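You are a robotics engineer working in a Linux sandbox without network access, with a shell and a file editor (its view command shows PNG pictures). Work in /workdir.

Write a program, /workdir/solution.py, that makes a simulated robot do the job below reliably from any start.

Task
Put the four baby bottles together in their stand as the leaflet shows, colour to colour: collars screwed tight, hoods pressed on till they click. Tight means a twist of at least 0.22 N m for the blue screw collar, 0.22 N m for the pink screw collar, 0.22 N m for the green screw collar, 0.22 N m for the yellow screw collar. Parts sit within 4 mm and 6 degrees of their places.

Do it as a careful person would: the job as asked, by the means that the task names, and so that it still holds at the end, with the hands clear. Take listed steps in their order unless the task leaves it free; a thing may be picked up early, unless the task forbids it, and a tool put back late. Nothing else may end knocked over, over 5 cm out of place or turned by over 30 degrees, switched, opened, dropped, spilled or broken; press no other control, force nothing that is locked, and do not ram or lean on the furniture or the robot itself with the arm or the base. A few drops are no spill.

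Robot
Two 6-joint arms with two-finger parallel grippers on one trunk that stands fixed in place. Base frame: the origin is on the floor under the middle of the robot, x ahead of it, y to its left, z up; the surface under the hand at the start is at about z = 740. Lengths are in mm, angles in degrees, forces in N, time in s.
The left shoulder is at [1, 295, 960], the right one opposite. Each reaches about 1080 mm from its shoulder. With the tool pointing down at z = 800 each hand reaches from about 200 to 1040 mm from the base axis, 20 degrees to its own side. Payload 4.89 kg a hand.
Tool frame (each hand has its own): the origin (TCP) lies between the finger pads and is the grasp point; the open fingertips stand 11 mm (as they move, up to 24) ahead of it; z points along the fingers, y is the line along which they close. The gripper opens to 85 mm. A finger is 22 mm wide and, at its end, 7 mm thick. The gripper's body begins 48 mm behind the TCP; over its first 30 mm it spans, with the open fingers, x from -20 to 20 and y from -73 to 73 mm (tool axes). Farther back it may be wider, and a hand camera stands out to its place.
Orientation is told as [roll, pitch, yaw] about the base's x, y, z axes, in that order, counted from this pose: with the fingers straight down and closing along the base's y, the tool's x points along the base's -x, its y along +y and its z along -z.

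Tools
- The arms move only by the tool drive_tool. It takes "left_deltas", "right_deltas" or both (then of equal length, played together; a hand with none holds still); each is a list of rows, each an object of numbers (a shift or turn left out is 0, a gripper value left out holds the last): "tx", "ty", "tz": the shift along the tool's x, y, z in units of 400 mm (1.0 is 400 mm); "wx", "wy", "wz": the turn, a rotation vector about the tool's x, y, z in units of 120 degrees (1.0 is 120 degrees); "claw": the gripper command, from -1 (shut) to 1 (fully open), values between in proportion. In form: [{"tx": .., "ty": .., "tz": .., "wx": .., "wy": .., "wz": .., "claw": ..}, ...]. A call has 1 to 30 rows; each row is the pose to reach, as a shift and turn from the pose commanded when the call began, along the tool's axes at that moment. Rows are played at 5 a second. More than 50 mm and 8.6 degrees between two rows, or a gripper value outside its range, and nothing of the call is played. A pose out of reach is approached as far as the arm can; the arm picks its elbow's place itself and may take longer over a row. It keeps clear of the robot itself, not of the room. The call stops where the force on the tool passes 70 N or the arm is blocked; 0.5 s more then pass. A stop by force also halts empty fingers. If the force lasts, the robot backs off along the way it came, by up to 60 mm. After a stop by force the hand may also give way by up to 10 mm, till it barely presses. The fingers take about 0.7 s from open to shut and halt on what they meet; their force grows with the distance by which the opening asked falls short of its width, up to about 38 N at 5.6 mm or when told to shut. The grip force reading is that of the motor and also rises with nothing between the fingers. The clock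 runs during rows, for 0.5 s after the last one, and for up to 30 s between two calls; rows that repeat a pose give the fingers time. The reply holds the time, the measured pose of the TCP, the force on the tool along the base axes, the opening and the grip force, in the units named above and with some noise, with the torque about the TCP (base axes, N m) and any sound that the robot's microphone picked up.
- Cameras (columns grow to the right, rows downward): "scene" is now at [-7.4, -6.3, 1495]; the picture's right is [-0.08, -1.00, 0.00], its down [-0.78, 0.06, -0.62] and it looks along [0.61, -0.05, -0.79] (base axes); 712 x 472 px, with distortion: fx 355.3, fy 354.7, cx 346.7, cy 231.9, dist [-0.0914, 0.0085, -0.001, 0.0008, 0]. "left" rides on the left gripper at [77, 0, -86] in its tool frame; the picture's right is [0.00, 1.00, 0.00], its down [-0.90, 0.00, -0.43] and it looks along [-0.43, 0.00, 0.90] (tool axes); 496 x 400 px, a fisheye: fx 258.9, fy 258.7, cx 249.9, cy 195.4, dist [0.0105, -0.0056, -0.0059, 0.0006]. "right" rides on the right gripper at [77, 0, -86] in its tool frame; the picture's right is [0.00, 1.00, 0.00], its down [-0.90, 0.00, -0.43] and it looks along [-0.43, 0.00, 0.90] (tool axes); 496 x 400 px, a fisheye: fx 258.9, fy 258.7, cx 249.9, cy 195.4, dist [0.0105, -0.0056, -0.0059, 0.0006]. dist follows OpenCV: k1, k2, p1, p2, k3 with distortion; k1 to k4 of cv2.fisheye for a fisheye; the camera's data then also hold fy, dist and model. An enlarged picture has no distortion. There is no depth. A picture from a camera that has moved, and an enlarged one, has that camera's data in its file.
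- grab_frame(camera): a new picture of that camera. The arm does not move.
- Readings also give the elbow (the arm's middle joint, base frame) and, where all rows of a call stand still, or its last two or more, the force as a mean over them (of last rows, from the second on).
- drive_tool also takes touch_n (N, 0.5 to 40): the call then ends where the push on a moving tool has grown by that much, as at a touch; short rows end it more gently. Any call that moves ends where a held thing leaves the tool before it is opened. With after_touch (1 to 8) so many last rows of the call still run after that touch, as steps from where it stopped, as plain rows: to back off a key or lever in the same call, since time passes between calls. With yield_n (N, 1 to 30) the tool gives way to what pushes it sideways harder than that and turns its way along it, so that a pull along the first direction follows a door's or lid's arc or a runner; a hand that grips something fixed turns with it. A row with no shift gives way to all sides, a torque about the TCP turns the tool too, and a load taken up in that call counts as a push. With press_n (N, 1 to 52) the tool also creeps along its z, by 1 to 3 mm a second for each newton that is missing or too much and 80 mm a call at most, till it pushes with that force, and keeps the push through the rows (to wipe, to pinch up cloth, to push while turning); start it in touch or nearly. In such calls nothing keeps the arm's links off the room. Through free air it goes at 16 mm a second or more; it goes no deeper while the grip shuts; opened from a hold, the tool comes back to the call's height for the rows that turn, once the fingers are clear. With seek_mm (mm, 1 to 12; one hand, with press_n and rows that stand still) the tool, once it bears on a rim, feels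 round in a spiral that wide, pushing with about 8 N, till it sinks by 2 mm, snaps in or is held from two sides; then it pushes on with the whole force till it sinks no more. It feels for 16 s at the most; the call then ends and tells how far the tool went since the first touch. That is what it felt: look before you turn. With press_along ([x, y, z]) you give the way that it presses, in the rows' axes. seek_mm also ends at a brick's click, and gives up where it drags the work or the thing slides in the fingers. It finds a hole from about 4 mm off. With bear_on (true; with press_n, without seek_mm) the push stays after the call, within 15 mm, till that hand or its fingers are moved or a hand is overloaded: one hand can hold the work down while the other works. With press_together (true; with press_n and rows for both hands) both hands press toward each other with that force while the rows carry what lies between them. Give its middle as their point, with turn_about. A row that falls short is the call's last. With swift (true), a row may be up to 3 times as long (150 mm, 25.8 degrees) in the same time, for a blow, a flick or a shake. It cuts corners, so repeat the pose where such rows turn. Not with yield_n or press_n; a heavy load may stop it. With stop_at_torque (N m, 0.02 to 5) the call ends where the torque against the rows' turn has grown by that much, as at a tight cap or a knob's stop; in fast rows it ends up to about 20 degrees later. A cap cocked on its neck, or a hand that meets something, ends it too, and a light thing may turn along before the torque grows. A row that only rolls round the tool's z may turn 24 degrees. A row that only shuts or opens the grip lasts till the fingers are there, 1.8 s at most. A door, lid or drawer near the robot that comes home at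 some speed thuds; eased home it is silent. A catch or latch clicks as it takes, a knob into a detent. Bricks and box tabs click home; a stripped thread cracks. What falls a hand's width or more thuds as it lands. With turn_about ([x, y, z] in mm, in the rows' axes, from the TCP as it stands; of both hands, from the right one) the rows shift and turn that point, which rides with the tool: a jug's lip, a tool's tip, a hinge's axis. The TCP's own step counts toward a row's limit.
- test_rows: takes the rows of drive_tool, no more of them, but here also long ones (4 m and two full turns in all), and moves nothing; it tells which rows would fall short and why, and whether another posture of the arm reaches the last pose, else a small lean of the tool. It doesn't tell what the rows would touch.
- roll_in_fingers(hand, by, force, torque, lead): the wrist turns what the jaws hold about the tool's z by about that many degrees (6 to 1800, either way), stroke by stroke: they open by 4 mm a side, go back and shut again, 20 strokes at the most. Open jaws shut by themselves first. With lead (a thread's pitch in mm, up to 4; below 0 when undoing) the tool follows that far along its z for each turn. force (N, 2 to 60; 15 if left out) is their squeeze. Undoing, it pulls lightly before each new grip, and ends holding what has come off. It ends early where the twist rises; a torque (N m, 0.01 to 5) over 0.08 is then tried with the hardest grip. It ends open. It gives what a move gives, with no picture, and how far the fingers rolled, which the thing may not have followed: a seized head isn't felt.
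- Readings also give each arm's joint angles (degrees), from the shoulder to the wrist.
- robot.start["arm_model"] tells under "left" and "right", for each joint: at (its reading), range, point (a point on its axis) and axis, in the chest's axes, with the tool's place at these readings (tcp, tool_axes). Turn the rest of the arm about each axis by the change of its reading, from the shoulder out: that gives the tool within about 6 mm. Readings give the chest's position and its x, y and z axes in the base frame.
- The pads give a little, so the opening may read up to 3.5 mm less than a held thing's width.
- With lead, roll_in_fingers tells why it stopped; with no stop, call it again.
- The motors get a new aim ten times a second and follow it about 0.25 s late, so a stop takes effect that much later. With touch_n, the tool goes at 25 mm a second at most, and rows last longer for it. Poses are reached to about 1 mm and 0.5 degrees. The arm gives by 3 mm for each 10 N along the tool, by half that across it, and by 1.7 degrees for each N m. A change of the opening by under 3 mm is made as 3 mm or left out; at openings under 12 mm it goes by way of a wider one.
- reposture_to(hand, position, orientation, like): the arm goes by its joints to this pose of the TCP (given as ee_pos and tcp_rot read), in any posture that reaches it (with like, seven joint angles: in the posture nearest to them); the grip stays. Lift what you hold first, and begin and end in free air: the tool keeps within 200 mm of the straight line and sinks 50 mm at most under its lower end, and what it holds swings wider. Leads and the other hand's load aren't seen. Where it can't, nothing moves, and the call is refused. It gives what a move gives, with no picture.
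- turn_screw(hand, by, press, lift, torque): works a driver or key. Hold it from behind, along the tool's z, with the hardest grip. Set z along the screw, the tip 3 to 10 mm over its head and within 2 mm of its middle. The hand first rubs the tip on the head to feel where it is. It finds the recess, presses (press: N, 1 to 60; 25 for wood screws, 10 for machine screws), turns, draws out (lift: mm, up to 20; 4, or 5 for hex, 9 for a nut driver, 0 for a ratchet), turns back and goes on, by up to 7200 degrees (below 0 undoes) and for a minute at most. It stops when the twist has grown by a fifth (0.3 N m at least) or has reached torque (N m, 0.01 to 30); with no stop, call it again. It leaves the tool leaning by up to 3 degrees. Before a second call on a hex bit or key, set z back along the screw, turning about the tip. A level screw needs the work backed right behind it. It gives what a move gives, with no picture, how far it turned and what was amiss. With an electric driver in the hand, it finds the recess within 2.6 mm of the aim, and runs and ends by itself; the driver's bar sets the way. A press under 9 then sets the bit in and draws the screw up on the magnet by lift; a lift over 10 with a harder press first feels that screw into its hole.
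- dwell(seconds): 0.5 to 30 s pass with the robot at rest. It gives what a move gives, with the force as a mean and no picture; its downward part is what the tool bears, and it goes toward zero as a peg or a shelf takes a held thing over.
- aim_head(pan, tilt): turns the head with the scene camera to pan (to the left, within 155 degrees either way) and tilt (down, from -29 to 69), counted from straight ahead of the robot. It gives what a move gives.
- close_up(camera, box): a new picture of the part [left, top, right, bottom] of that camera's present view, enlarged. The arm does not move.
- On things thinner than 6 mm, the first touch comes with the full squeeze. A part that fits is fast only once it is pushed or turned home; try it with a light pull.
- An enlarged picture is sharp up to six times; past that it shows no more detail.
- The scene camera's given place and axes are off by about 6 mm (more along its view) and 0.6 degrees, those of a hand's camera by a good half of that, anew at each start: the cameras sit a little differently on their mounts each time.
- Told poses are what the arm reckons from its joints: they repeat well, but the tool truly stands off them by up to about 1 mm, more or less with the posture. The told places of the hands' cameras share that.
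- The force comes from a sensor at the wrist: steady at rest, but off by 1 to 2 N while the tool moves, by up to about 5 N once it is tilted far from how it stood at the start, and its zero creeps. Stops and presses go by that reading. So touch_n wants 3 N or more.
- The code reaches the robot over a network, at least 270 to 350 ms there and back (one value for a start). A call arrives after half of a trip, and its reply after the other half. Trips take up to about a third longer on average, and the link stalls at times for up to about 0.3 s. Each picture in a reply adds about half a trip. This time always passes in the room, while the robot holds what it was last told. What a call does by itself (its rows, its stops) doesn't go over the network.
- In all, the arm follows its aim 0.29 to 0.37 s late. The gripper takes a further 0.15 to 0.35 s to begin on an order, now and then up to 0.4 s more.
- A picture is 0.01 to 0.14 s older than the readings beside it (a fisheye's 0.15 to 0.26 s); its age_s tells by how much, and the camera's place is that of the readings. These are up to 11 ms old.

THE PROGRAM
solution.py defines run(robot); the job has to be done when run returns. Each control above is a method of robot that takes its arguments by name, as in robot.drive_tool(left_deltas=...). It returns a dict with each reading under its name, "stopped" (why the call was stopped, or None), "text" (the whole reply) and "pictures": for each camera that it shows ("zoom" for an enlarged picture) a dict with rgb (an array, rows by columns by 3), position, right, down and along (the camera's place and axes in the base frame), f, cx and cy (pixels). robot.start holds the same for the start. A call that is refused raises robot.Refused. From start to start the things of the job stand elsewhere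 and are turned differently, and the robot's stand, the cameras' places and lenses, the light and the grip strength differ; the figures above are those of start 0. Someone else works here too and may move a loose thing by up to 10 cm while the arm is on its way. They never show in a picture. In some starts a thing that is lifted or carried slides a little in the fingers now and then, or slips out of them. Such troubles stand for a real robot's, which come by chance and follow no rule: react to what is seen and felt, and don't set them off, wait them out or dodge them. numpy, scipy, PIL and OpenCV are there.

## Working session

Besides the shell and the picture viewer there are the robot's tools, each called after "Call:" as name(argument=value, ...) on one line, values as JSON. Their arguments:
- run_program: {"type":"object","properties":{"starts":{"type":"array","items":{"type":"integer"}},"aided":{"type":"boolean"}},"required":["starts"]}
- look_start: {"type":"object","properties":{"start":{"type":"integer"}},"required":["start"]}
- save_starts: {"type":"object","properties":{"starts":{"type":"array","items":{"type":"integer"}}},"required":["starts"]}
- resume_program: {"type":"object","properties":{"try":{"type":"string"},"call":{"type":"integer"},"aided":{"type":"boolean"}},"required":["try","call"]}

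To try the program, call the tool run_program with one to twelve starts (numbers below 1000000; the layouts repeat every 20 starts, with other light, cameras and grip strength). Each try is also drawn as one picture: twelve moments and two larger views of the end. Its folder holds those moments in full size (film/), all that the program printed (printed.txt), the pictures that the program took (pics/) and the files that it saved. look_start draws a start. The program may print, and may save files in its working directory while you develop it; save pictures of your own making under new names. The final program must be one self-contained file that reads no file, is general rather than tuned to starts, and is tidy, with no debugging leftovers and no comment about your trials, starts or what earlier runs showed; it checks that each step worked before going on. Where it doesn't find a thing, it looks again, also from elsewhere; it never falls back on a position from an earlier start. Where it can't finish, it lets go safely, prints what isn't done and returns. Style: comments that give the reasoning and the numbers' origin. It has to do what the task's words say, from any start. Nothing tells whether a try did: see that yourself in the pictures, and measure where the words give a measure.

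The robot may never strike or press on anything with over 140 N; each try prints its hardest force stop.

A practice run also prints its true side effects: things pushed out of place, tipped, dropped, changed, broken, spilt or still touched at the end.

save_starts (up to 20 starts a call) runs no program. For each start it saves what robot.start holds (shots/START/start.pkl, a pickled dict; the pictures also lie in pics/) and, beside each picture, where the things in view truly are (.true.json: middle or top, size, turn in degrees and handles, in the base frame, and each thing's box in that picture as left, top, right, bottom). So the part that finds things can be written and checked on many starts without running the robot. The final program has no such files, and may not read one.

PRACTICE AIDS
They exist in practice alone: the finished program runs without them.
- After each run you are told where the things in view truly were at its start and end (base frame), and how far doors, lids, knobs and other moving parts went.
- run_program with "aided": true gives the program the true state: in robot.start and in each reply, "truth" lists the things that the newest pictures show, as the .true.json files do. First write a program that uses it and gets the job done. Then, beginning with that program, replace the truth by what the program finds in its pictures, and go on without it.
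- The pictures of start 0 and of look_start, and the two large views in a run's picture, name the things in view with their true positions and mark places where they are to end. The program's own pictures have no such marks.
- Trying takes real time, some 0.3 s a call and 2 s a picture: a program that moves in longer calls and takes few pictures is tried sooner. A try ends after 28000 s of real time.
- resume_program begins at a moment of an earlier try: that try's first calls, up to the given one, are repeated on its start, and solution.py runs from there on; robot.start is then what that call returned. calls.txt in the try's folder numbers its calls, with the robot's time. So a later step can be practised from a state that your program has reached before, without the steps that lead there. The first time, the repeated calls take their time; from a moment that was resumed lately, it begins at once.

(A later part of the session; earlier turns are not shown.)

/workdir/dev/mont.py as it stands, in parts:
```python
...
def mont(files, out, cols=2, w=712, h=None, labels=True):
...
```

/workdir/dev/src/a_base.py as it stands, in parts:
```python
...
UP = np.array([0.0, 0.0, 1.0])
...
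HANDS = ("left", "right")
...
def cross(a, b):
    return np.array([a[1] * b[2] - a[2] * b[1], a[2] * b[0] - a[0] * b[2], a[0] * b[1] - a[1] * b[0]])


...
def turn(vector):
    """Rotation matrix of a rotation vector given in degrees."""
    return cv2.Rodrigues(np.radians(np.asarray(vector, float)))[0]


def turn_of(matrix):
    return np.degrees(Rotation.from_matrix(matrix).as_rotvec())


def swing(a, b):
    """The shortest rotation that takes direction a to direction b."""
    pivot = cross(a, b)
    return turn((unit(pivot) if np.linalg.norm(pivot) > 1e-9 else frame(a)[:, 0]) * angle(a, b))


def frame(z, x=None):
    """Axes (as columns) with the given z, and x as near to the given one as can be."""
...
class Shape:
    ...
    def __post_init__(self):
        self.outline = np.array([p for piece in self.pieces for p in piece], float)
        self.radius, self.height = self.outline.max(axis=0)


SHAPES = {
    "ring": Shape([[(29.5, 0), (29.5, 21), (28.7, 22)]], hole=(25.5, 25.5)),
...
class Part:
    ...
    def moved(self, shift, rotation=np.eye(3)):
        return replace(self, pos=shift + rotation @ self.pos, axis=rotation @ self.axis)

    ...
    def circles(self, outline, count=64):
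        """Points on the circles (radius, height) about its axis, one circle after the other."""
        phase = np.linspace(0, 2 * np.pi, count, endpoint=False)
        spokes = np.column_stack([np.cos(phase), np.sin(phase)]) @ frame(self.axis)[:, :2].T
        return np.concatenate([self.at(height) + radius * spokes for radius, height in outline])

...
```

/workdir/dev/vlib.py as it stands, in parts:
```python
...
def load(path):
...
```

```bash
cd /workdir && cat dev/vlib.py dev/t1.py dev/xlib.py dev/mk.sh dev/tr.py dev/mont.py
```

```text
import pickle,glob,sys,time
src=''.join(open(f).read() for f in sorted(glob.glob('/workdir/dev/src/[a-y]_*.py')))
exec(compile(src,'src','exec'))
sys.path.insert(0,'/workdir/dev')
from mont import mont
np.set_printoptions(precision=2,suppress=True,linewidth=200)
def load(path):
    P=pickle.load(open(path,'rb')); cams={c:Camera() for c in('scene','left','right')}
    V=[View(p,cams[p['cam']]) for p in P]
    for v,p in zip(V,P): v.p=p; v.tag=p['tag']
    V=[v for v in V if 'dist' not in v.p]
    st=np.array([t for t in P[0]['truth'] if 'stand' in t['name']][0]['centre'])
    for c,cam in cams.items():
        g=np.array([st+[dx,dy,-16] for dx in(-70,-110,-150) for dy in range(-300,300,10)]); s=[]
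        for v in V:
            if v.camera is cam:
                u=v.pixel(g); ok=~v.is_hidden(u)&(v.sample(v.value,u)>35); s+=list(v.sample(v.chroma,u)[ok])
        if len(s)>3: cam.cast=np.median(s,0)-MAT_CHROMA
    for v in V: v.classify()
    return V
PAL=np.array([(70,90,120),(90,170,210),(255,255,255),(0,120,255),(0,255,255),(0,200,0),(255,100,0),(200,100,255),(0,0,0)],'u1')
def bgr(v): return np.clip(v.raw[...,::-1],0,255).astype('u1').copy()
def draw(v,parts,im=None,S=1,col=(0,0,255)):
    im=bgr(v) if im is None else im
    if S!=1: im=cv2.resize(im,None,fx=S,fy=S,interpolation=cv2.INTER_CUBIC)
    for p in parts:
        pts,_,_=edge_points(v,p); u=v.pixel(pts)
        for q,h in zip(u,v.is_hidden(u)): cv2.circle(im,tuple(int(round(k)) for k in np.clip((q+.5)*S-.5,-5,5000)),1 if S>1 or v.scale(p.centre)>2 else 0,(255,0,255) if h else col,-1)
    return im
def crop(v,part,im,S=1,pad=1.15,out=300):
    u=v.pixel(part.circles(part.shape.outline,16)); c=(u.min(0)+u.max(0))/2*S; k=(u.max(0)-u.min(0)).max()/2*pad*S
    return cv2.warpAffine(im,np.float32([[out/2/k,0,out/2-c[0]*out/2/k],[0,out/2/k,out/2-c[1]*out/2/k]]),(out,out),flags=cv2.INTER_AREA)
def tpart(t):
    n=t['name']; kind='hood' if 'hood' in n else 'collar' if 'collar' in n else 'vent' if 'vent' in n else 'teat' if 'teat' in n else 'bottle' if 'baby' in n else 'stand'
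    if kind=='stand': return None
    p=new_part(kind,n.split()[0]); return p.moved(np.array(t['centre'])-p.centre)
exec(open('/workdir/dev/vlib.py').read())
ims=[];labs=[]
for s in (20,22,24,27,29,38):
    for v in load(f'runs/010_start{s}/pics.pkl'):
        if v.tag.startswith('hover'):
            t=v.p['thing']; tp=tpart(t); t0=time.time()
            C=[c for c in candidates(v,tp.colour,[tp.kind],lambda xy:747) if np.linalg.norm(c[1].centre-tp.centre)<40]; t1=time.time()
            if not C: print(s,v.tag,'none'); continue
            p,sup=fit(C[0][1],[v])
            print(s,v.tag[6:],'q%.2f'%C[0][0],'tilt %.0f->%.1f (%d)'%(C[0][1].tilt,p.tilt,t['tilt']),p.centre-tp.centre,'sup %.2f'%sup,'%.2f %.2f'%(t1-t0,time.time()-t1))
            ims.append(crop(v,p,draw(v,[p]),out=210))
        if v.tag=='tile' and s in(20,24,38): labs.append(PAL[v.label])
mont(ims,'dev/v.png',9,210); mont(labs,'dev/w.png',3,600)
import numpy as np, cv2, pickle, time
from scipy.spatial.transform import Rotation as Rot
np.set_printoptions(precision=2,suppress=True,linewidth=160)
DOWN=np.diag([-1.,1,-1])
def rv(v): return Rot.from_rotvec(np.radians(v)).as_matrix()
def ori(r,p,y): return Rot.from_euler('xyz',[r,p,y],degrees=True).as_matrix()@DOWN
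def unit(v): v=np.asarray(v,float); return v/np.linalg.norm(v)
def frame(z,x):
    z=unit(z); x=unit(np.asarray(x,float)-z*np.dot(x,z)); return np.column_stack([x,np.cross(z,x),z])
class X:
    def __init__(s,robot):
        s.r=robot; s.last=robot.start; s.pics=[]; s.truth=robot.start.get('truth')
    def keep(s,r):
        if 'left_ee_pos' in r: s.last=r
        if r.get('truth'): s.truth=r['truth']
        return r
    def pose(s,h): return np.array(s.last[h+'_ee_pos']), ori(*s.last[h+'_tcp_rot'])
    def show(s,h,tag=''):
        r=s.last
        extra=[l for l in r['text'].split('\n') if not l.startswith(('left_','right_','chest','head','t:','stops so','stopped in')) and 'joints allow' not in l]
        print(tag,h,'t',r['t'],r[h+'_ee_pos'],r[h+'_tcp_rot'],'F',r[h+'_contact_force'],'T',r[h+'_wrist_torque'],'gap',r[h+'_finger_gap'],'gf',r[h+'_grip_force'],'|',(r['stopped'] or '')[:150].split('; the commanded')[0],extra)
    def rows(s,h,p,R,step=45,ang=8):
        p0,R0=s.pose(h); d=R0.T@(np.asarray(p,float)-p0); w=np.degrees(Rot.from_matrix(R0.T@R).as_rotvec())
        n=int(max(1,np.ceil(np.linalg.norm(d)/step),np.ceil(np.linalg.norm(w)/ang)))
        return [dict(zip(('tx','ty','tz','wx','wy','wz'),map(float,np.r_[d*k/n/400,w*k/n/120]))) for k in range(1,n+1)]
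    def go(s,h,p,R=None,step=45,ang=8,gap=None,**kw):
        if R is None: R=s.pose(h)[1]
        for _ in range(5):
            rows=s.rows(h,p,R,step,ang)
            if gap is not None: rows[0]['claw']=gap/42.5-1
            r=s.keep(s.r.drive_tool(**{h+'_deltas':rows[:30]},**kw))
            if r['stopped'] and 'touch_n' not in kw: s.show(h,'STOP')
            if len(rows)<=30 or r['stopped']: break
        return r
    def rel(s,h,d,**kw):
        p,R=s.pose(h); return s.go(h,p+np.asarray(d,float),R,**kw)
    def grip(s,h,gap):
        return s.keep(s.r.drive_tool(**{h+'_deltas':[{'claw':gap/42.5-1}]*2}))
    def cam(s,h):
        if h=='scene': return s.r.start.get('pictures',{}).get('scene') or s.scene
        p,R=s.pose(h)
        return dict(position=p+R@[77,0,-86],right=R@[0,1,0],down=R@[-0.903,0,-0.43],along=R@[-0.43,0,0.903],f=258.9,cx=249.9,cy=195.4,model='fisheye')
    def px(s,c,P):
        d=np.asarray(P,float)-c['position']; v=np.array([d@c['right'],d@c['down'],d@c['along']])
        if c.get('model')=='fisheye':
            r=np.hypot(v[0],v[1]); u=v[:2]/r*np.arctan2(r,v[2])
        else:
            u=v[:2]/v[2]; r2=u@u; u=u*(1+c['dist'][0]*r2+c['dist'][1]*r2*r2)
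        return u*c['f']+[c['cx'],c['cy']], np.linalg.norm(d)
    def zoom(s,h,P,rad,tag=''):
        c=s.cam(h); u,d=s.px(c,P); k=max(c['f']*rad/d,20)
        W,H=(712,472) if h=='scene' else (496,400)
        box=[int(max(0,u[0]-k)),int(max(0,u[1]-k)),int(min(W,u[0]+k)),int(min(H,u[1]+k))]
        try: r=s.keep(s.r.close_up(camera=h,box=box))
        except s.r.Refused as e: print('refused',e,box); return
        p=r['pictures']['zoom']; p['tag']=tag; p['cam']=h; p['box']=box; p['state']={k:v for k,v in s.last.items() if k not in('pictures','truth','text','arm_model')}; p['truth']=r.get('truth'); s.pics.append(p); return p
    def grab(s,h,tag=''):
        r=s.keep(s.r.grab_frame(camera=h)); p=r['pictures'][h]; p['tag']=tag; p['cam']=h; p['state']={k:v for k,v in s.last.items() if k not in('pictures','truth','text','arm_model')}; p['truth']=r.get('truth'); s.pics.append(p)
        if h=='scene': s.scene=p
        return p
    def near(s,name,P):
        c=[t for t in s.truth if name in t['name']]
        t=min(c,key=lambda t:np.linalg.norm(np.array(t['centre'][:2])-P[:2])); return t
    def save(s): pickle.dump(s.pics,open('pics.pkl','wb')); print(' '*2000)
#!/bin/sh
cat /workdir/dev/xlib.py /workdir/dev/$1.py > /workdir/solution.py
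import json,sys
def truth(i):
    T={}
    for c in ['scene','left','right']:
        for t in json.load(open(f'/workdir/shots/{i}/pics/000_{c}.true.json'))['things']: T[(t['name'],tuple(t['centre']))]=t
    return [T[k] for k in sorted(T)]
if __name__=='__main__':
    for i in sys.argv[1:]:
        print(i,'; '.join(f"{t['name'].replace('baby ','').replace('screw ','')} {[int(v) for v in t['centre']]}"+(f" t{t['tilt']}" if t['tilt'] else '') for t in truth(i)))
import sys, cv2, numpy as np
def mont(files, out, cols=2, w=712, h=None, labels=True):
    ims=[]
    for f in files:
        im=cv2.imread(f) if isinstance(f,str) else f
        hh=h or int(round(im.shape[0]*w/im.shape[1]))
        s=min(w/im.shape[1], hh/im.shape[0])
        im=cv2.resize(im,None,fx=s,fy=s,interpolation=cv2.INTER_AREA if s<1 else cv2.INTER_CUBIC)
        if labels and isinstance(f,str): cv2.putText(im,f.split('/')[-1][:-4],(3,14),0,0.45,(0,255,255),1)
        ims.append(im)
    H=max(i.shape[0] for i in ims); W=max(i.shape[1] for i in ims)
    rows=(len(ims)+cols-1)//cols
    M=np.zeros((rows*H,cols*W,3),np.uint8)
    for k,im in enumerate(ims): M[k//cols*H:k//cols*H+im.shape[0],k%cols*W:k%cols*W+im.shape[1]]=im
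    cv2.imwrite(out,M)
if __name__=='__main__':
    mont(sys.argv[3:],'/workdir/dev/v.png',int(sys.argv[1]),int(sys.argv[2]))
```

View /workdir/dev/v.png

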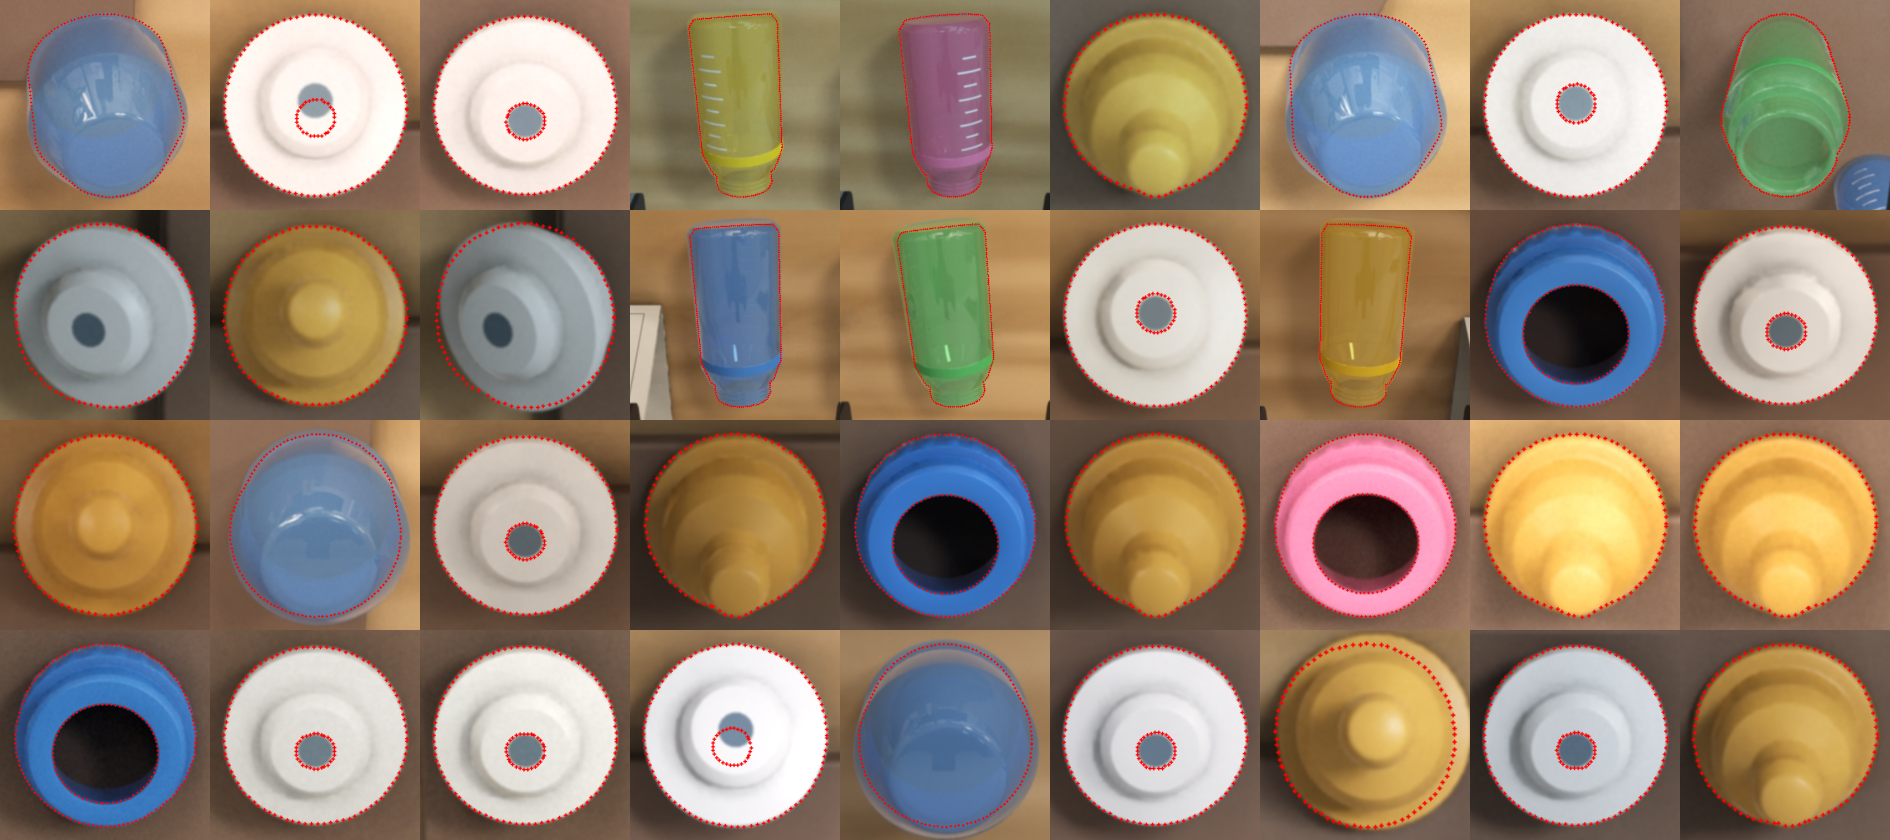

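View /workdir/start0/pics/000_scene.png

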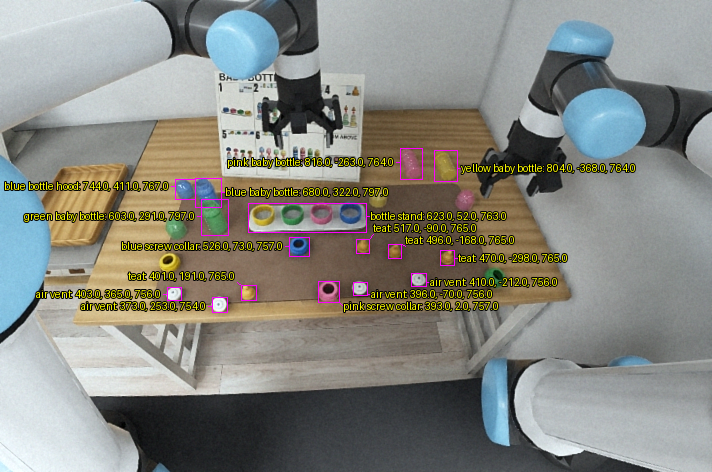

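```bash
cd /workdir && python3 dev/tr.py 0 1 2 3 4 5 6 7 8 9 10 11 12 13 14 15 16 17 18 19 | sed 's/bottle/B/g; s/collar/C/g; s/white //g; s/yellow/y/g; s/green/g/g; s/blue/b/g; s/pink/p/g' ; cat dev/x7.py
```

```text
0 air vent [373, 253, 754] t28; air vent [396, -70, 756]; air vent [403, 365, 756]; air vent [410, -212, 756]; b B [680, 322, 797]; b B hood [744, 411, 767] t12; b C [526, 73, 757]; B stand [623, 52, 763]; g B [603, 291, 797]; p B [816, -263, 764] t90; p C [393, 2, 757]; teat [401, 191, 765]; teat [470, -298, 765]; teat [496, -168, 765]; teat [517, -90, 765]; y B [804, -368, 764] t90
1 air vent [337, 332, 756]; air vent [338, -73, 756]; air vent [427, -154, 756]; air vent [455, 8, 756]; b B [687, 364, 797]; b B hood [556, 429, 769] t15; b C [390, -404, 757] t16; B stand [540, 10, 763]; g B [662, 57, 797]; p B [654, -157, 797]; p C [417, 417, 757]; teat [319, -6, 762] t19; teat [341, 110, 765]; teat [404, 326, 765]; teat [407, -1, 765]; y B [635, -270, 797]
2 air vent [322, 131, 753] t24; air vent [363, 325, 756]; air vent [432, -410, 753] t22; air vent [500, -405, 754] t34; b B [644, 280, 797]; b B hood [705, 412, 767] t10; b C [433, -176, 757]; B stand [540, 10, 763]; g B [561, 225, 797]; p B [654, -270, 797]; p C [531, 381, 757]; teat [321, -109, 763] t22; teat [356, 73, 765]; teat [381, 166, 765]; teat [449, 56, 765]; y B [664, -372, 797]
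3 air vent [340, 289, 756]; air vent [367, 25, 756]; air vent [502, -389, 756]; air vent [531, -229, 756]; b B [767, 359, 764] t90; b B hood [657, 60, 770]; b C [527, -319, 757]; B stand [540, 10, 763]; g B [635, 489, 764] t90; p B [658, -170, 797]; p C [409, 152, 757]; teat [321, -177, 763] t21; teat [331, -232, 765]; teat [365, -47, 765]; teat [455, -82, 765]; y B [605, -300, 797]
4 air vent [321, 273, 753] t23; air vent [339, -326, 756]; air vent [342, -21, 756]; air vent [351, -88, 756]; b B [765, 268, 764] t90; b B hood [550, 250, 770]; b C [364, -170, 757]; B stand [540, 10, 763]; g B [774, 358, 764] t90; p B [762, -376, 790]; p C [328, 401, 756] t14; teat [359, 70, 765]; teat [434, 46, 765]; teat [464, 289, 765]; teat [491, 224, 765]; y B [753, -262, 764] t90
5 air vent [395, -399, 756]; air vent [409, 100, 756]; air vent [476, -391, 756]; air vent [495, 428, 753] t25; b B [689, 325, 797]; b B hood [560, 279, 770]; b C [414, -187, 757]; B stand [632, 24, 763]; g B [635, 250, 797]; p B [650, -282, 797]; p C [358, 199, 757]; teat [433, 434, 762] t16; teat [471, 179, 765]; teat [476, 268, 765]; teat [504, 53, 765]; y B [598, -392, 797]
6 air vent [382, 317, 754] t31; air vent [445, -294, 756]; air vent [448, 261, 756]; air vent [506, -37, 756]; b B [593, 146, 797]; b B hood [793, 257, 763]; b C [526, -331, 757]; B stand [590, -90, 763]; g B [714, 121, 797]; p B [733, -349, 797]; p C [515, 150, 757]; teat [367, -46, 762] t16; teat [371, -187, 763] t22; teat [425, 113, 765]; teat [478, -171, 765]; y B [826, -457, 764] t90
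7 air vent [383, -94, 756]; air vent [433, -506, 754] t32; air vent [519, -179, 756]; air vent [529, 89, 756]; b B [621, 119, 797]; b B hood [652, 305, 770]; b C [528, -248, 757]; B stand [654, -134, 763]; g B [705, 129, 797]; p B [645, -570, 764] t90; p C [442, 151, 757]; teat [369, -34, 762] t19; teat [395, -438, 765]; teat [425, -287, 765]; teat [481, -81, 765]; y B [688, -495, 797]
8 air vent [371, 316, 753] t23; air vent [396, -280, 756]; air vent [477, 293, 756]; air vent [582, -456, 754] t29; b B [703, 129, 797]; b B hood [690, -93, 770]; b C [502, -244, 757]; B stand [592, -67, 763]; g B [708, 28, 797]; p B [685, -176, 797]; p C [389, 3, 757]; teat [397, 128, 765]; teat [403, -204, 765]; teat [410, -144, 765]; teat [473, -114, 765]; y B [713, -436, 797]
9 air vent [645, 279, 756]; air vent [653, 127, 756]; air vent [675, -379, 756]; air vent [704, -174, 756]; b B [929, 382, 797]; b B hood [931, 49, 770]; b C [674, -309, 757]; B stand [840, 10, 763]; g B [938, 181, 797]; p B [871, -230, 797]; p C [754, 327, 757]; teat [631, 341, 765]; teat [691, 197, 765]; teat [741, -391, 765]; teat [753, 197, 765]; y B [1073, -290, 790]
10 air vent [342, 323, 756]; air vent [355, 11, 756]; air vent [356, -414, 756]; air vent [420, -52, 756]; b B [762, 228, 790]; b B hood [664, 87, 770]; b C [320, -235, 755] t13; B stand [540, -40, 763]; g B [586, 258, 797]; p B [676, -311, 797]; p C [385, 145, 757]; teat [339, -70, 765]; teat [343, -135, 765]; teat [476, 184, 765]; teat [486, -235, 765]; y B [668, -92, 797]
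11 air vent [387, 293, 756]; air vent [409, -418, 756]; air vent [431, 132, 756]; air vent [475, -436, 756]; b B [609, 235, 797]; b B hood [757, 264, 767] t11; b C [465, -260, 757]; B stand [590, -40, 763]; g B [695, 38, 797]; p B [813, -266, 790]; p C [584, 364, 757]; teat [386, 33, 765]; teat [414, -169, 765]; teat [419, -79, 765]; teat [500, -179, 765]; y B [815, -393, 790]
12 air vent [299, 205, 756]; air vent [308, 80, 756]; air vent [311, 141, 756]; air vent [481, -409, 753] t23; b B [609, 332, 797]; b B hood [584, 17, 770]; b C [349, -217, 757]; B stand [490, 10, 763]; g B [516, 289, 797]; p B [711, -311, 790]; p C [389, 308, 757]; teat [272, -141, 763] t25; teat [304, -73, 765]; teat [367, 36, 765]; teat [400, 125, 765]; y B [584, -280, 797]
13 air vent [372, -4, 756]; air vent [377, -167, 756]; air vent [414, -304, 756]; air vent [432, 349, 756]; b B [767, 309, 764] t90; b B hood [623, 229, 770]; b C [369, -390, 757]; B stand [540, 10, 763]; g B [568, 316, 797]; p B [631, -56, 797]; p C [382, 68, 757]; teat [336, -101, 765]; teat [443, -39, 765]; teat [444, 187, 765]; teat [448, 22, 765]; y B [554, -319, 797]
14 air vent [538, 331, 756]; air vent [546, -114, 756]; air vent [611, -310, 756]; air vent [710, 396, 756]; b B [833, 126, 797]; b B hood [828, 386, 770]; b C [683, -251, 757]; B stand [740, 10, 763]; g B [828, -16, 797]; p B [821, -388, 797]; p C [639, 252, 757]; teat [547, 238, 765]; teat [550, -6, 765]; teat [615, -395, 765]; teat [648, 54, 765]; y B [955, -230, 790]
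15 air vent [397, -416, 756]; air vent [420, 304, 756]; air vent [515, -18, 756]; air vent [581, -438, 756]; b B [857, 259, 790]; b B hood [720, -6, 770]; b C [504, -435, 757]; B stand [617, -12, 763]; g B [632, 439, 764] t90; p B [660, -396, 797]; p C [395, 97, 757]; teat [439, 378, 763] t23; teat [453, 18, 765]; teat [489, 130, 765]; teat [495, -133, 765]; y B [817, -381, 764] t90
16 air vent [324, -331, 754] t29; air vent [342, 267, 756]; air vent [372, -204, 756]; air vent [398, 192, 756]; b B [639, 418, 797]; b B hood [724, 394, 763]; b C [395, -370, 757]; B stand [540, 10, 763]; g B [645, -4, 797]; p B [664, -153, 797]; p C [384, 380, 757]; teat [359, 91, 765]; teat [375, -42, 765]; teat [435, 277, 765]; teat [444, -137, 765]; y B [780, -254, 790]
17 air vent [355, -257, 756]; air vent [392, 277, 756]; air vent [464, -331, 756]; air vent [521, 266, 756]; b B [708, 431, 764] t90; b B hood [641, 7, 770]; b C [321, -98, 756] t13; B stand [540, -40, 763]; g B [572, 182, 797]; p B [584, -245, 797]; p C [460, 158, 757]; teat [318, -2, 762] t17; teat [374, 113, 765]; teat [393, -79, 765]; teat [460, 85, 765]; y B [596, -360, 797]
18 air vent [423, 75, 754] t28; air vent [448, -424, 756]; air vent [560, -505, 754] t36; air vent [610, 137, 756]; b B [865, 146, 790]; b B hood [875, 232, 763]; b C [530, -285, 757]; B stand [640, -90, 763]; g B [772, -138, 797]; p B [727, -226, 797]; p C [437, -47, 757]; teat [420, -112, 763] t20; teat [432, -246, 765]; teat [512, -208, 765]; teat [550, 161, 765]; y B [674, -486, 797]
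19 air vent [371, 116, 753] t24; air vent [393, -21, 756]; air vent [480, 114, 756]; air vent [522, -412, 756]; b B [825, 306, 790]; b B hood [665, 337, 770]; b C [376, -232, 757] t16; B stand [590, -40, 763]; g B [706, -63, 797]; p B [686, -408, 797]; p C [417, 221, 757]; teat [409, -312, 765]; teat [452, -55, 765]; teat [501, -49, 765]; teat [581, 313, 765]; y B [775, -366, 790]
def run(robot):
    x=X(robot); L,Rt='left','right'
    park={L:[330,430,1100],Rt:[330,-400,1100]}
    for h in (L,Rt): x.go(h,park[h],ori(0,0,0))
    c=x.grab('scene','full')
    st=np.array(x.near('stand',np.zeros(2))['centre'])
    for dy in (230,-270):
        u,_=x.px(c,st+[30,dy,0]); w,hh=150,100
        l=int(np.clip(u[0]-w,0,712-2*w)); t=int(np.clip(u[1]-hh,0,472-2*hh))
        r=robot.close_up(camera='scene',box=[l,t,l+2*w,t+2*hh]); p=r['pictures']['zoom']; p.update(tag='tile',cam='scene',truth=r['truth']); x.pics.append(p)
    T=list(c['truth'])
    for h,s in ((L,1),(Rt,-1)):
        ok=[t for t in T if (t['centre'][1]-st[1])*s>0 and 'stand' not in t['name'] and t['centre'][1]>-480 and np.hypot(t['centre'][0]-60,t['centre'][1]-420*s)<860]
        ok.sort(key=lambda t:-(t['tilt']>0)-0.5*('yellow' in t['name'] or 'hood' in t['name'])-0.01*np.random.rand())
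        x.go(h,[st[0]-30,st[1]+s*230,1000],ori(0,0,0)); x.zoom(h,st+[0,s*230,0],260,'wide')
        for t in ok[:3]:
            q=np.array(t['centre']); x.go(h,[q[0],q[1],885],ori(0,0,0),gap=62); x.zoom(h,q,80 if 'baby' in t['name'] else 55,'hover '+t['name'])['thing']=t
        x.go(h,[st[0]-40,st[1]+s*60,900],ori(0,0,0)) if st[0]<800 else x.go(h,[st[0]-80,st[1]+s*100,900],ori(0,0,0))
        x.zoom(h,st+[0,s*78,0],90,'rings')
        x.go(h,park[h],ori(0,0,0))
    pickle.dump(x.pics,open('pics.pkl','wb'))
```

```bash
cd /workdir && python3 - <<'E'
import pickle,numpy as np
np.set_printoptions(precision=1,suppress=True,linewidth=200)
s=pickle.load(open('shots/0/start.pkl','rb'))
print(s.keys())
for h in('left','right'):
    m=s['arm_model'][h]
    for j in m['joints']: print(h,j)
    print({k:v for k,v in m.items() if k!='joints'})
for i in range(20):
    s=pickle.load(open(f'shots/{i}/start.pkl','rb')); print(i,s['chest position'],s['head pan, tilt'],s['left_ee_pos'],s['right_ee_pos'],s['left_tcp_rot'],s['right_tcp_rot'])
E
ls runs/010_start20/pics | head; cat runs/010_start20/pics/*001*json
```

```text
dict_keys(['stopped', 'text', 't', 'left_ee_pos', 'left_tcp_rot', 'left_contact_force', 'left_wrist_torque', 'left_finger_gap', 'left_grip_force', 'left_joint angles', 'left_elbow', 'right_ee_pos', 'right_tcp_rot', 'right_contact_force', 'right_wrist_torque', 'right_finger_gap', 'right_grip_force', 'right_joint angles', 'right_elbow', 'chest position', 'chest axes', 'head pan, tilt', 'pictures', 'arm_model'])
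000_left.json
000_left.png
000_right.json
000_right.png
000_scene.json
000_scene.png
003_scene.json
003_scene.png
004_zoom.json
004_zoom.pngTraceback (most recent call last):
  File "<stdin>", line 7, in <module>
KeyError: 'joints'
cat: 'runs/010_start20/pics/*001*json': No such file or directory
```

```bash
cd /workdir && python3 - <<'E'
import pickle,numpy as np
np.set_printoptions(precision=1,suppress=True,linewidth=200)
s=pickle.load(open('shots/0/start.pkl','rb'))
for h in('left','right'):
    m=s['arm_model'][h]
    print(h,m)
for i in range(0,20,2):
    s=pickle.load(open(f'shots/{i}/start.pkl','rb')); print(i,s['chest position'],s['head pan, tilt'],s['left_ee_pos'],s['right_ee_pos'],s['left_tcp_rot'],s['right_tcp_rot'])
E
cat runs/010_start20/pics/004_zoom.json; cat runs/010_start20/calls.txt | head -8 | cut -c1-200
```

```text
left {'at': [25.4, 17.87, 0.0, 82.04, 99.9, 90.0, 25.39], 'range': [[-170.0, 170.0], [-95.0, 112.0], [0.0, 0.0], [2.0, 164.0], [-66.0, 273.0], [-170.0, 170.0], [-175.0, 175.0]], 'point': [[60.0, 420.0, 0.0], [0.8, 295.3, 0.0], [0.8, 295.3, 0.0], [174.8, 357.7, 404.5], [523.6, 192.1, 337.1], [469.1, 77.4, 337.1], [559.5, 34.5, 237.1]], 'axis': [[0.0, 0.0, -1.0], [0.429, 0.9033, 0.0], [0.0, 0.0, 0.0], [0.429, 0.9033, 0.0], [-0.429, -0.9033, 0.0], [0.9033, -0.429, -0.0001], [0.0001, -0.0001, 1.0]], 'slides': [False, False, False, False, False, False, False], 'tcp': [559.4, 34.5, 95.0], 'tool_axes': [[-1.0, 0.0002, 0.0001], [0.0002, 1.0, 0.0001], [-0.0001, 0.0001, -1.0]]}
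right {'at': [-9.48, -15.68, 0.0, 121.2, 105.53, 90.02, -9.45], 'range': [[-170.0, 170.0], [-95.0, 112.0], [0.0, 0.0], [2.0, 164.0], [-66.0, 273.0], [-170.0, 170.0], [-175.0, 175.0]], 'point': [[60.0, -420.0, 0.0], [82.7, -283.9, 0.0], [82.7, -283.9, 0.0], [-52.1, -394.2, 409.2], [320.4, -456.4, 304.3], [341.3, -331.1, 304.3], [440.0, -347.6, 204.3]], 'axis': [[0.0, 0.0, 1.0], [0.1647, 0.9863, 0.0], [0.0, 0.0, 0.0], [0.1647, 0.9863, 0.0], [-0.1647, -0.9863, 0.0], [-0.9863, 0.1647, -0.0002], [0.0002, -0.0003, -1.0]], 'slides': [False, False, False, False, False, False, False], 'tcp': [440.0, -347.7, 62.3], 'tool_axes': [[-1.0, 0.0005, -0.0002], [0.0005, 1.0, -0.0003], [0.0002, -0.0003, -1.0]]}
0 [-0.0, 0.2, 959.9] [-4.6, 51.9] [559.5, 34.5, 1055.0] [440.2, -347.7, 1022.4] [0.0, 0.0, 0.0] [0.0, 0.0, 0.0]
2 [-0.1, -0.1, 960.1] [4.6, 55.1] [552.6, 92.1, 1049.2] [569.9, -360.8, 990.9] [0.0, 0.0, 0.0] [0.0, 0.0, 0.0]
4 [-0.0, -0.0, 959.8] [5.6, 53.7] [555.0, 80.2, 1008.9] [588.5, -404.4, 1020.8] [0.0, 0.0, 0.0] [-0.2, -0.1, 0.2]
6 [-0.0, 0.1, 960.0] [-0.1, 52.5] [550.6, 105.8, 1061.7] [591.1, -471.0, 1023.9] [0.0, -0.1, 0.0] [0.0, -0.1, 0.0]
8 [-0.1, 0.1, 960.1] [-0.5, 52.7] [560.0, 19.7, 1050.1] [486.4, -456.8, 1032.6] [0.0, 0.0, 0.0] [0.0, 0.1, 0.0]
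10 [0.2, 0.0, 960.0] [-7.6, 55.5] [559.3, 31.8, 1027.8] [370.7, -420.4, 1022.0] [0.0, 0.1, 0.1] [0.0, 0.1, 0.1]
12 [-0.0, 0.1, 960.1] [3.9, 57.6] [552.5, 92.9, 1070.3] [523.0, -414.8, 1050.9] [0.0, 0.0, 0.0] [0.1, -0.1, 0.0]
14 [0.2, 0.1, 960.1] [-3.5, 46.5] [555.7, 74.8, 1061.8] [617.7, -401.9, 1076.1] [0.0, 0.0, 0.0] [0.0, 0.1, 0.0]
16 [-0.1, 0.0, 959.8] [3.1, 54.0] [642.4, 75.1, 992.4] [394.8, -397.9, 1081.5] [0.0, 0.0, 0.0] [0.0, 0.0, 0.0]
18 [-0.2, -0.1, 960.0] [-9.5, 50.9] [557.3, 58.7, 1039.3] [593.1, -539.5, 1035.4] [0.0, 0.0, 0.0] [0.0, 0.0, 0.0]
{"position": [-7.8, -5.8, 1494.5], "right": [-0.0743, -0.9972, 0.0], "down": [-0.7886, 0.0588, -0.6121], "along": [0.6104, -0.0455, -0.7908], "f": 781.0, "cx": 647.4, "cy": 286.8, "age_s": 0.107}1 3.0 s drive_tool
2 4.3 s drive_tool
3 4.7 s grab_frame
4 5.3 s close_up
5 5.9 s close_up
6 9.5 s drive_tool
7 9.9 s close_up
8 13.1 s drive_tool
```

```bash
cd /workdir && cat > dev/src/c_arm.py <<'E'


# ---------------------------------------------------------------------------- the arms

# Link lengths and joint ranges follow robot.start["arm_model"].
SIDE = {"left": 1, "right": -1}
BASE = {hand: np.array([60.0, 420.0 * side, 960.0]) for hand, side in SIDE.items()}
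UPPER_ARM, FOREARM, WRIST, HAND_LENGTH, OFFSET = 425.0, 392.0, 100.0, 242.0, 134.0
DOWN = np.diag([-1.0, 1.0, -1.0])     # the tool's axes at roll, pitch and yaw zero
EYE = np.array([77.0, 0.0, -86.0])    # a hand's camera, in the tool's frame
GAZE = np.array([-0.43, 0.0, 0.903])


@dataclass(eq=False)
class Pose:
    """One pose of a tool, or many along a first axis."""
    pos: np.ndarray
    rot: np.ndarray

    def __getitem__(self, index):
        return Pose(self.pos[index], self.rot[index])

    def shifted(self, shift):
        return Pose(self.pos + shift, self.rot)

    def backed(self, distance):
        return self.shifted(-distance * self.rot[..., 2])

    def to_base(self, part):
        return part.moved(self.pos, self.rot)

    def to_tool(self, part):
        return part.moved(-self.rot.T @ self.pos, self.rot.T)


def stacked(poses):
    return Pose(np.vstack([p.pos for p in poses]), np.concatenate([p.rot.reshape(-1, 3, 3) for p in poses]))


def fingertip(gap):
    """How far the fingertips stand ahead of the TCP: they swing on 57.5 mm links."""
    return np.sqrt(57.5 ** 2 - (gap / 2 - 5.5) ** 2) - 33


class Posture:
    """The elbow-up postures of one arm for many poses of its tool."""

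    def __init__(self, hand, poses):
        side, self.base, self.poses = SIDE[hand], BASE[hand], poses
        along = poses.rot[..., 2]
        self.wrist = poses.pos - HAND_LENGTH * along
        out = self.wrist - self.base
        span = np.maximum(np.hypot(out[:, 0], out[:, 1]), OFFSET + 1)
        heading = np.arctan2(out[:, 1], out[:, 0]) + side * np.arcsin(OFFSET / span)
        forward = np.column_stack([np.cos(heading), np.sin(heading), 0 * heading])
        self.inward = side * np.cross(forward, UP)
        self.hinge = side * np.cross(self.inward, along)
        upright = np.linalg.norm(self.hinge, axis=1)
        self.hinge /= upright[:, None] + 1e-9
        out = out - WRIST * self.hinge
        far = np.sum(out * forward, axis=1)
        reach = np.hypot(far, out[:, 2])
        bend = np.arccos(np.clip((reach ** 2 - UPPER_ARM ** 2 - FOREARM ** 2) / (2 * UPPER_ARM * FOREARM), -1, 1))
        lean = np.arctan2(far, out[:, 2]) - np.arctan2(FOREARM * np.sin(bend), UPPER_ARM + FOREARM * np.cos(bend))
        self.elbow = self.base + UPPER_ARM * (np.sin(lean)[:, None] * forward + np.cos(lean)[:, None] * UP)
        pitch = np.degrees(lean + bend + np.arctan2(self.hinge[:, 2], np.sum(self.hinge * forward, axis=1)))
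        # The last joint's angle: from the wrist's hinge to the tool's -x, about the tool's z.
        self.roll = np.degrees(np.arctan2(np.sum(self.hinge * poses.rot[..., 1], axis=1),
                                          -np.sum(self.hinge * poses.rot[..., 0], axis=1)))
        # What is left to the nearest limit, in degrees or, for the reach, in steps of 3 mm.
        self.spare = np.min([(UPPER_ARM + FOREARM - 6 - reach) / 3, 155 - np.degrees(bend), pitch + 55,
                             250 - pitch, np.degrees(np.arcsin(np.minimum(upright, 1))) - 25,
                             168 - np.abs(self.roll), 100 - np.abs(np.degrees(heading)), (span - 230) / 3], axis=0)

    def links(self):
        """The arm down to the wrist as balls: (centres, radii)."""
        hub = self.wrist - WRIST * self.hinge
        shoulder = self.base + 0 * hub
        bars = [(shoulder + 138 * self.inward, self.elbow + 138 * self.inward, 58, 9),
                (self.elbow + 145 * self.inward, self.elbow, 62, 3),
                (self.elbow, hub - 127 * self.inward, 44, 9),
                (hub - 150 * self.inward, hub, 46, 5),
                (hub - 20 * self.hinge, self.wrist, 44, 4),
                (self.wrist - 20 * self.poses.rot[..., 2], self.poses.backed(105).pos, 42, 6)]
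        return (np.concatenate([np.linspace(a, b, count, axis=1) for a, b, _, count in bars], axis=1),
                np.concatenate([[radius] * count for _, _, radius, count in bars]))


def hand_balls(gap):
    """Fingers, palm and camera as rows of (x, y, z, radius) in the tool's frame."""
    inner, tip = gap / 2, fingertip(gap)
    finger = [(x, inner + 3.5, tip - back, 3.5) for x in (-8, 0, 8) for back in (3, 9)]
    finger += [(x, inner + 6.5, tip - back, 7) for x in (-5, 5) for back in (13, 23, 33)]
    finger += [(x, inner + out, tip - back, 9) for x in (-9, 9) for out, back in ((14, 41), (25, 52))]
    finger += [(x, 0.5 * inner + 39, z, 12) for x in (-8, 8) for z in (-55, -70, -85)] + [(0, 28, -68, 21)]
    rest = [(0, 0, -68, 21), (83, 0, -101, 26), (52, 0, -110, 17), (-38, 0, -95, 20), (-38, 0, -116, 20)]
    return np.vstack([finger, np.multiply(finger, [1, -1, 1, 1]), rest])


def part_balls(part):
    """A part's skin as rows of (x, y, z, radius)."""
    shape = part.shape
    heights = np.linspace(0, shape.height, int(shape.height / 12) + 2)
    points = part.circles([*zip(np.interp(heights, *shape.outline.T[::-1]), heights), *shape.drums[:, [0, 1]]], 10)
    return np.column_stack([points, np.zeros(len(points))])


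def body_balls(posture, gap, held=None):
    """Arm, hand and held part (in the tool's frame) as balls: (centres, radii)."""
    local = hand_balls(gap) if held is None else np.vstack([hand_balls(gap), part_balls(held)])
    centres, radii = posture.links()
    placed = posture.poses.pos[:, None] + local[:, :3] @ posture.poses.rot.transpose(0, 2, 1)
    return np.concatenate([centres, placed], axis=1), np.r_[radii, local[:, 3]]


def line(start, end, step=25.0):
    """Poses along the straight way from start to end."""
    swivel = turn_of(start.rot.T @ end.rot)
    count = int(max(np.linalg.norm(end.pos - start.pos) / step, np.linalg.norm(swivel) / 8) + 1)
    shares = np.arange(1, count + 1)[:, None] / count
    return Pose(start.pos + shares * (end.pos - start.pos),
                start.rot @ Rotation.from_rotvec(np.radians(shares * swivel)).as_matrix())


def sweep(hand, start, end):
    """Like line, but the tool turns the way round that keeps its last joint in range."""
    rolls = Posture(hand, stacked([start, end])).roll
    swivel = turn_of(swing(start.rot[:, 2], end.rot[:, 2]))
    count = int(max(np.linalg.norm(end.pos - start.pos) / 22, np.hypot(np.ptp(rolls), np.linalg.norm(swivel)) / 4) + 1)
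    shares = np.arange(1, count + 1)[:, None] / count
    poses = Pose(start.pos + shares * (end.pos - start.pos),
                 Rotation.from_rotvec(np.radians(shares * swivel)).as_matrix() @ start.rot)
    lacking = rolls[0] + shares * (rolls[1] - rolls[0]) - Posture(hand, poses).roll[:, None]
    return Pose(poses.pos, poses.rot @ Rotation.from_rotvec(np.radians(lacking * UP)).as_matrix())
E
python3 - <<'E'
import re
s=open('/workdir/dev/src/a_base.py').read()
s=s.replace("""        self.radius, self.height = self.outline.max(axis=0)
""","""        self.radius, self.height = self.outline.max(axis=0)
        # The cylinders (radius, from, to) that enclose the pieces.
        self.drums = np.array([(max(r for r, _ in piece), piece[0][1], piece[-1][1]) for piece in self.pieces])
""")
open('/workdir/dev/src/a_base.py','w').write(s)
E
cat > dev/t2.py <<'E'
exec(open('/workdir/dev/vlib.py').read())
def pose_of(r,h): return Pose(np.array(r[h+'_ee_pos']),Rotation.from_euler('xyz',r[h+'_tcp_rot'],degrees=True).as_matrix()@DOWN)
for f in ['runs/009_start14/pics.pkl','runs/005_start13/pics.pkl']:
  for p in pickle.load(open(f,'rb'))[::4]:
    r=p['state']
    for h in HANDS:
        P=Posture(h,stacked([pose_of(r,h)]))
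        print(h,r[h+'_tcp_rot'],r[h+'_joint angles'],'roll',P.roll,'spare',P.spare,(P.elbow+138*0*P.inward)[0]-r[h+'_elbow'])
a=Pose(np.array([400,300,900.]),turn([0,0,150])@DOWN); b=Pose(np.array([600,0,950.]),turn([0,0,-150])@turn([0,40,0])@DOWN)
w=sweep('left',a,b); print(Posture('left',w).roll, np.abs(w.rot[-1]-b.rot).max())
E
python3 dev/t2.py
```

```text
left [0.2, 0.0, -0.2] [-12.1, 7.7, 0.0, 103.2, 110.9, 90.2, -12.4] roll [12.36] spare [51.81] [-1.54  6.87  0.18]
right [-0.4, 0.1, -120.2] [29.7, 60.7, 0.0, 32.2, 92.7, 89.6, 149.9] roll [149.86] spare [8.74] [ 4.   -5.7   0.49]
left [0.8, -57.9, -1.9] [17.8, 52.7, 0.0, 106.7, 216.1, 104.2, 8.6] roll [-8.61] spare [33.87] [ 1.97  6.86 -0.32]
right [-0.1, 0.0, 10.6] [30.0, 61.3, 0.0, 35.7, 97.0, 90.1, 19.4] roll [19.37] spare [11.] [ 3.07 -5.62 -0.42]
left [0.1, -0.2, 0.0] [13.0, 39.0, 0.0, 74.1, 113.2, 90.2, 12.9] roll [-12.95] spare [52.95] [1.15 7.17 0.53]
right [0.0, 0.2, 0.1] [3.8, 11.2, 0.0, 98.8, 109.8, 90.0, 3.7] roll [3.67] spare [56.22] [ 0.39 -6.67 -0.22]
left [-0.3, 0.2, 0.0] [12.8, 36.4, 0.0, 70.4, 106.7, 89.6, 12.8] roll [-12.81] spare [47.65] [ 2.1   7.13 -0.06]
right [0.0, 0.2, 0.1] [3.8, 11.2, 0.0, 98.8, 109.8, 90.0, 3.7] roll [3.68] spare [56.19] [ 0.26 -6.66 -0.19]
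left [0.0, -0.1, 0.1] [-10.0, -16.0, 0.0, 124.9, 108.9, 90.0, -9.9] roll [9.94] spare [30.11] [-1.31  6.65 -0.41]
right [-0.1, -44.8, 0.1] [34.9, 4.6, 0.0, 134.6, 178.3, 113.8, 26.3] roll [26.25] spare [20.43] [ 3.8  -5.55 -0.26]
left [0.3, 0.2, 0.1] [33.7, 36.6, 0.0, 62.9, 99.1, 90.1, 33.7] roll [-33.75] spare [37.89] [3.67 5.78 0.34]
right [-0.1, -44.8, 0.0] [34.9, 4.6, 0.0, 134.5, 178.3, 113.8, 26.3] roll [26.39] spare [20.47] [ 3.89 -5.45 -0.27]
left [0.0, -0.2, 0.1] [33.6, 35.3, 0.0, 51.1, 86.5, 90.1, 33.7] roll [-33.74] spare [24.48] [4.45 6.04 0.06]
right [-0.1, -44.8, 0.1] [34.9, 4.6, 0.0, 134.5, 178.3, 113.8, 26.3] roll [26.29] spare [20.46] [ 4.04 -5.35 -0.29]
left [0.0, 0.0, -0.4] [-3.4, 4.8, 0.0, 106.4, 111.2, 90.0, -3.8] roll [3.82] spare [48.63] [-0.35  7.03 -0.4 ]
right [-0.1, -44.8, 0.1] [34.9, 4.6, 0.0, 134.5, 178.3, 113.8, 26.3] roll [26.31] spare [20.46] [ 4.04 -5.34 -0.29]
[-143.68 -139.73 -135.78 -131.83 -127.89 -123.94 -119.99 -116.04 -112.1  -108.15 -104.2  -100.25  -96.31  -92.36  -88.41  -84.46  -80.52  -76.57  -72.62  -68.67  -64.73  -60.78  -56.83  -52.88
  -48.94  -44.99  -41.04  -37.09  -33.15  -29.2   -25.25  -21.3   -17.36  -13.41   -9.46   -5.51   -1.57    2.38    6.33   10.28   14.22   18.17   22.12   26.07   30.01   33.96   37.91   41.85
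   45.8    49.75   53.7    57.64   61.59   65.54   69.49   73.43   77.38   81.33   85.28   89.22   93.17   97.12  101.07  105.01  108.96  112.91  116.86] 9.940936962493652e-13
```

```bash
cd /workdir && python3 dev/mont.py 3 640 runs/010_start2{0,2,4,7,9}/pics/003_scene.png runs/010_start38/pics/003_scene.png
```

```text
[ WARN:0@0.023] global loadsave.cpp:275 findDecoder imread_('runs/010_start22/pics/003_scene.png'): can't open/read file: check file path/integrity
Traceback (most recent call last):
  File "/workdir/dev/mont.py", line 17, in <module>
    mont(sys.argv[3:],'/workdir/dev/v.png',int(sys.argv[1]),int(sys.argv[2]))
    ~~~~^^^^^^^^^^^^^^^^^^^^^^^^^^^^^^^^^^^^^^^^^^^^^^^^^^^^^^^^^^^^^^^^^^^^^
  File "/workdir/dev/mont.py", line 6, in mont
    hh=h or int(round(im.shape[0]*w/im.shape[1]))
                      ^^^^^^^^
AttributeError: 'NoneType' object has no attribute 'shape'
```

View /workdir/dev/v.png

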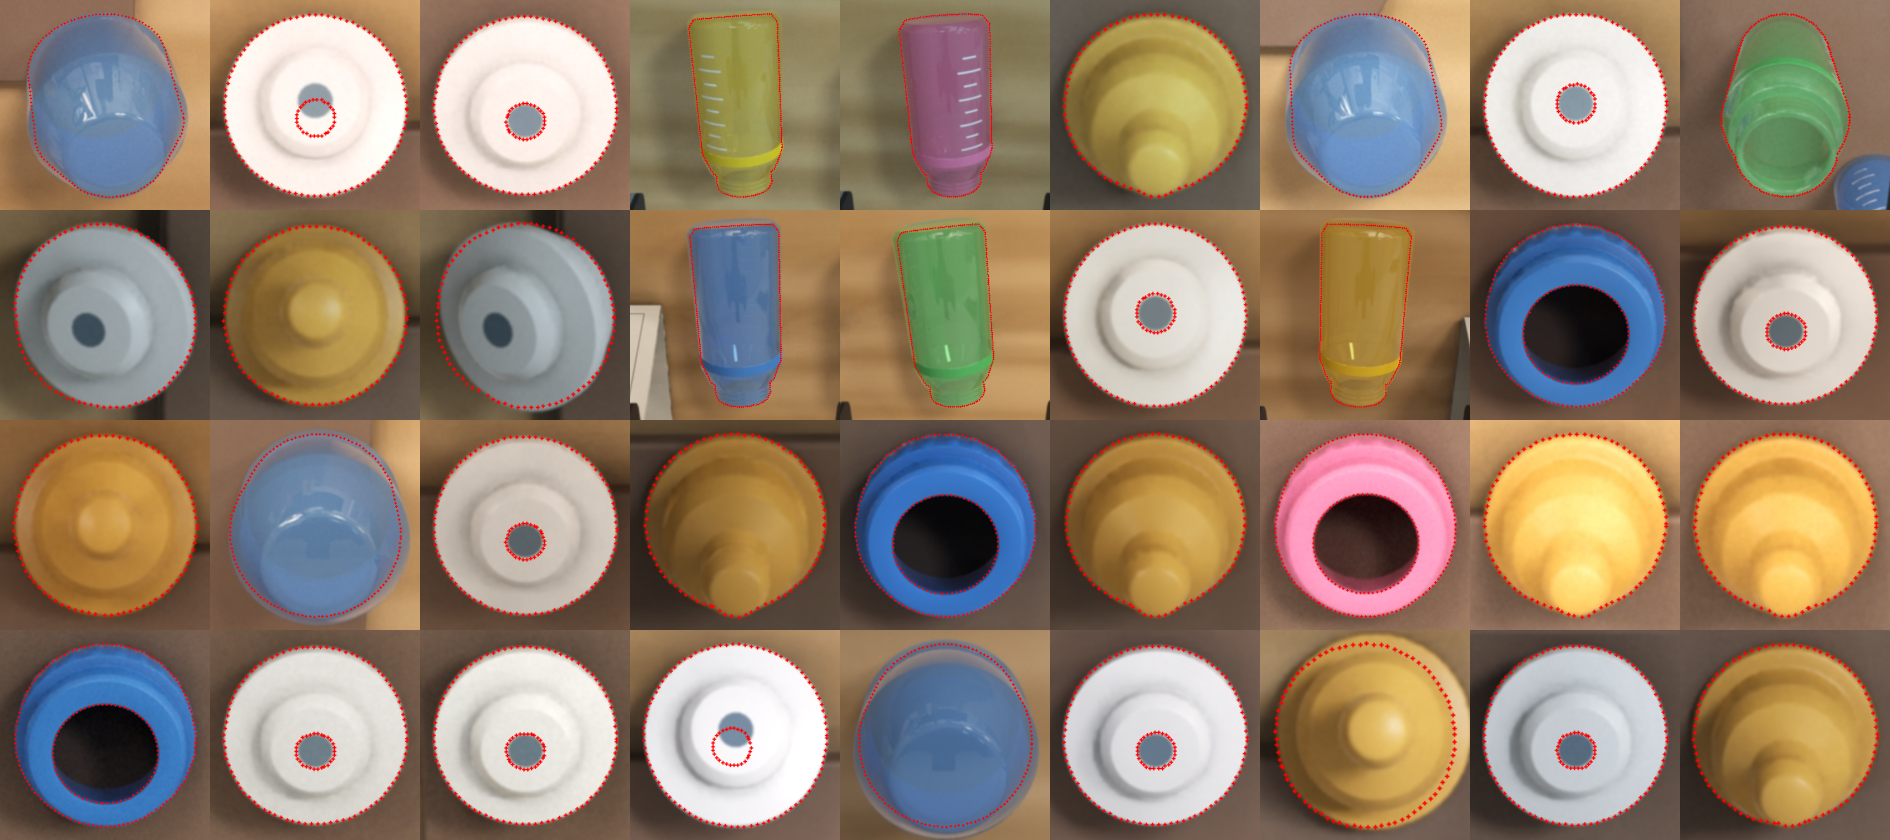

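```bash
cd /workdir && python3 - <<'E'
import pickle,sys
sys.path.insert(0,'dev')
from mont import mont
mont([pickle.load(open(f'runs/010_start{s}/pics.pkl','rb'))[0]['rgb'][...,::-1].copy() for s in(20,22,24,27,29,38)],'dev/v.png',3,620)
E
```

```text
(no output)
```

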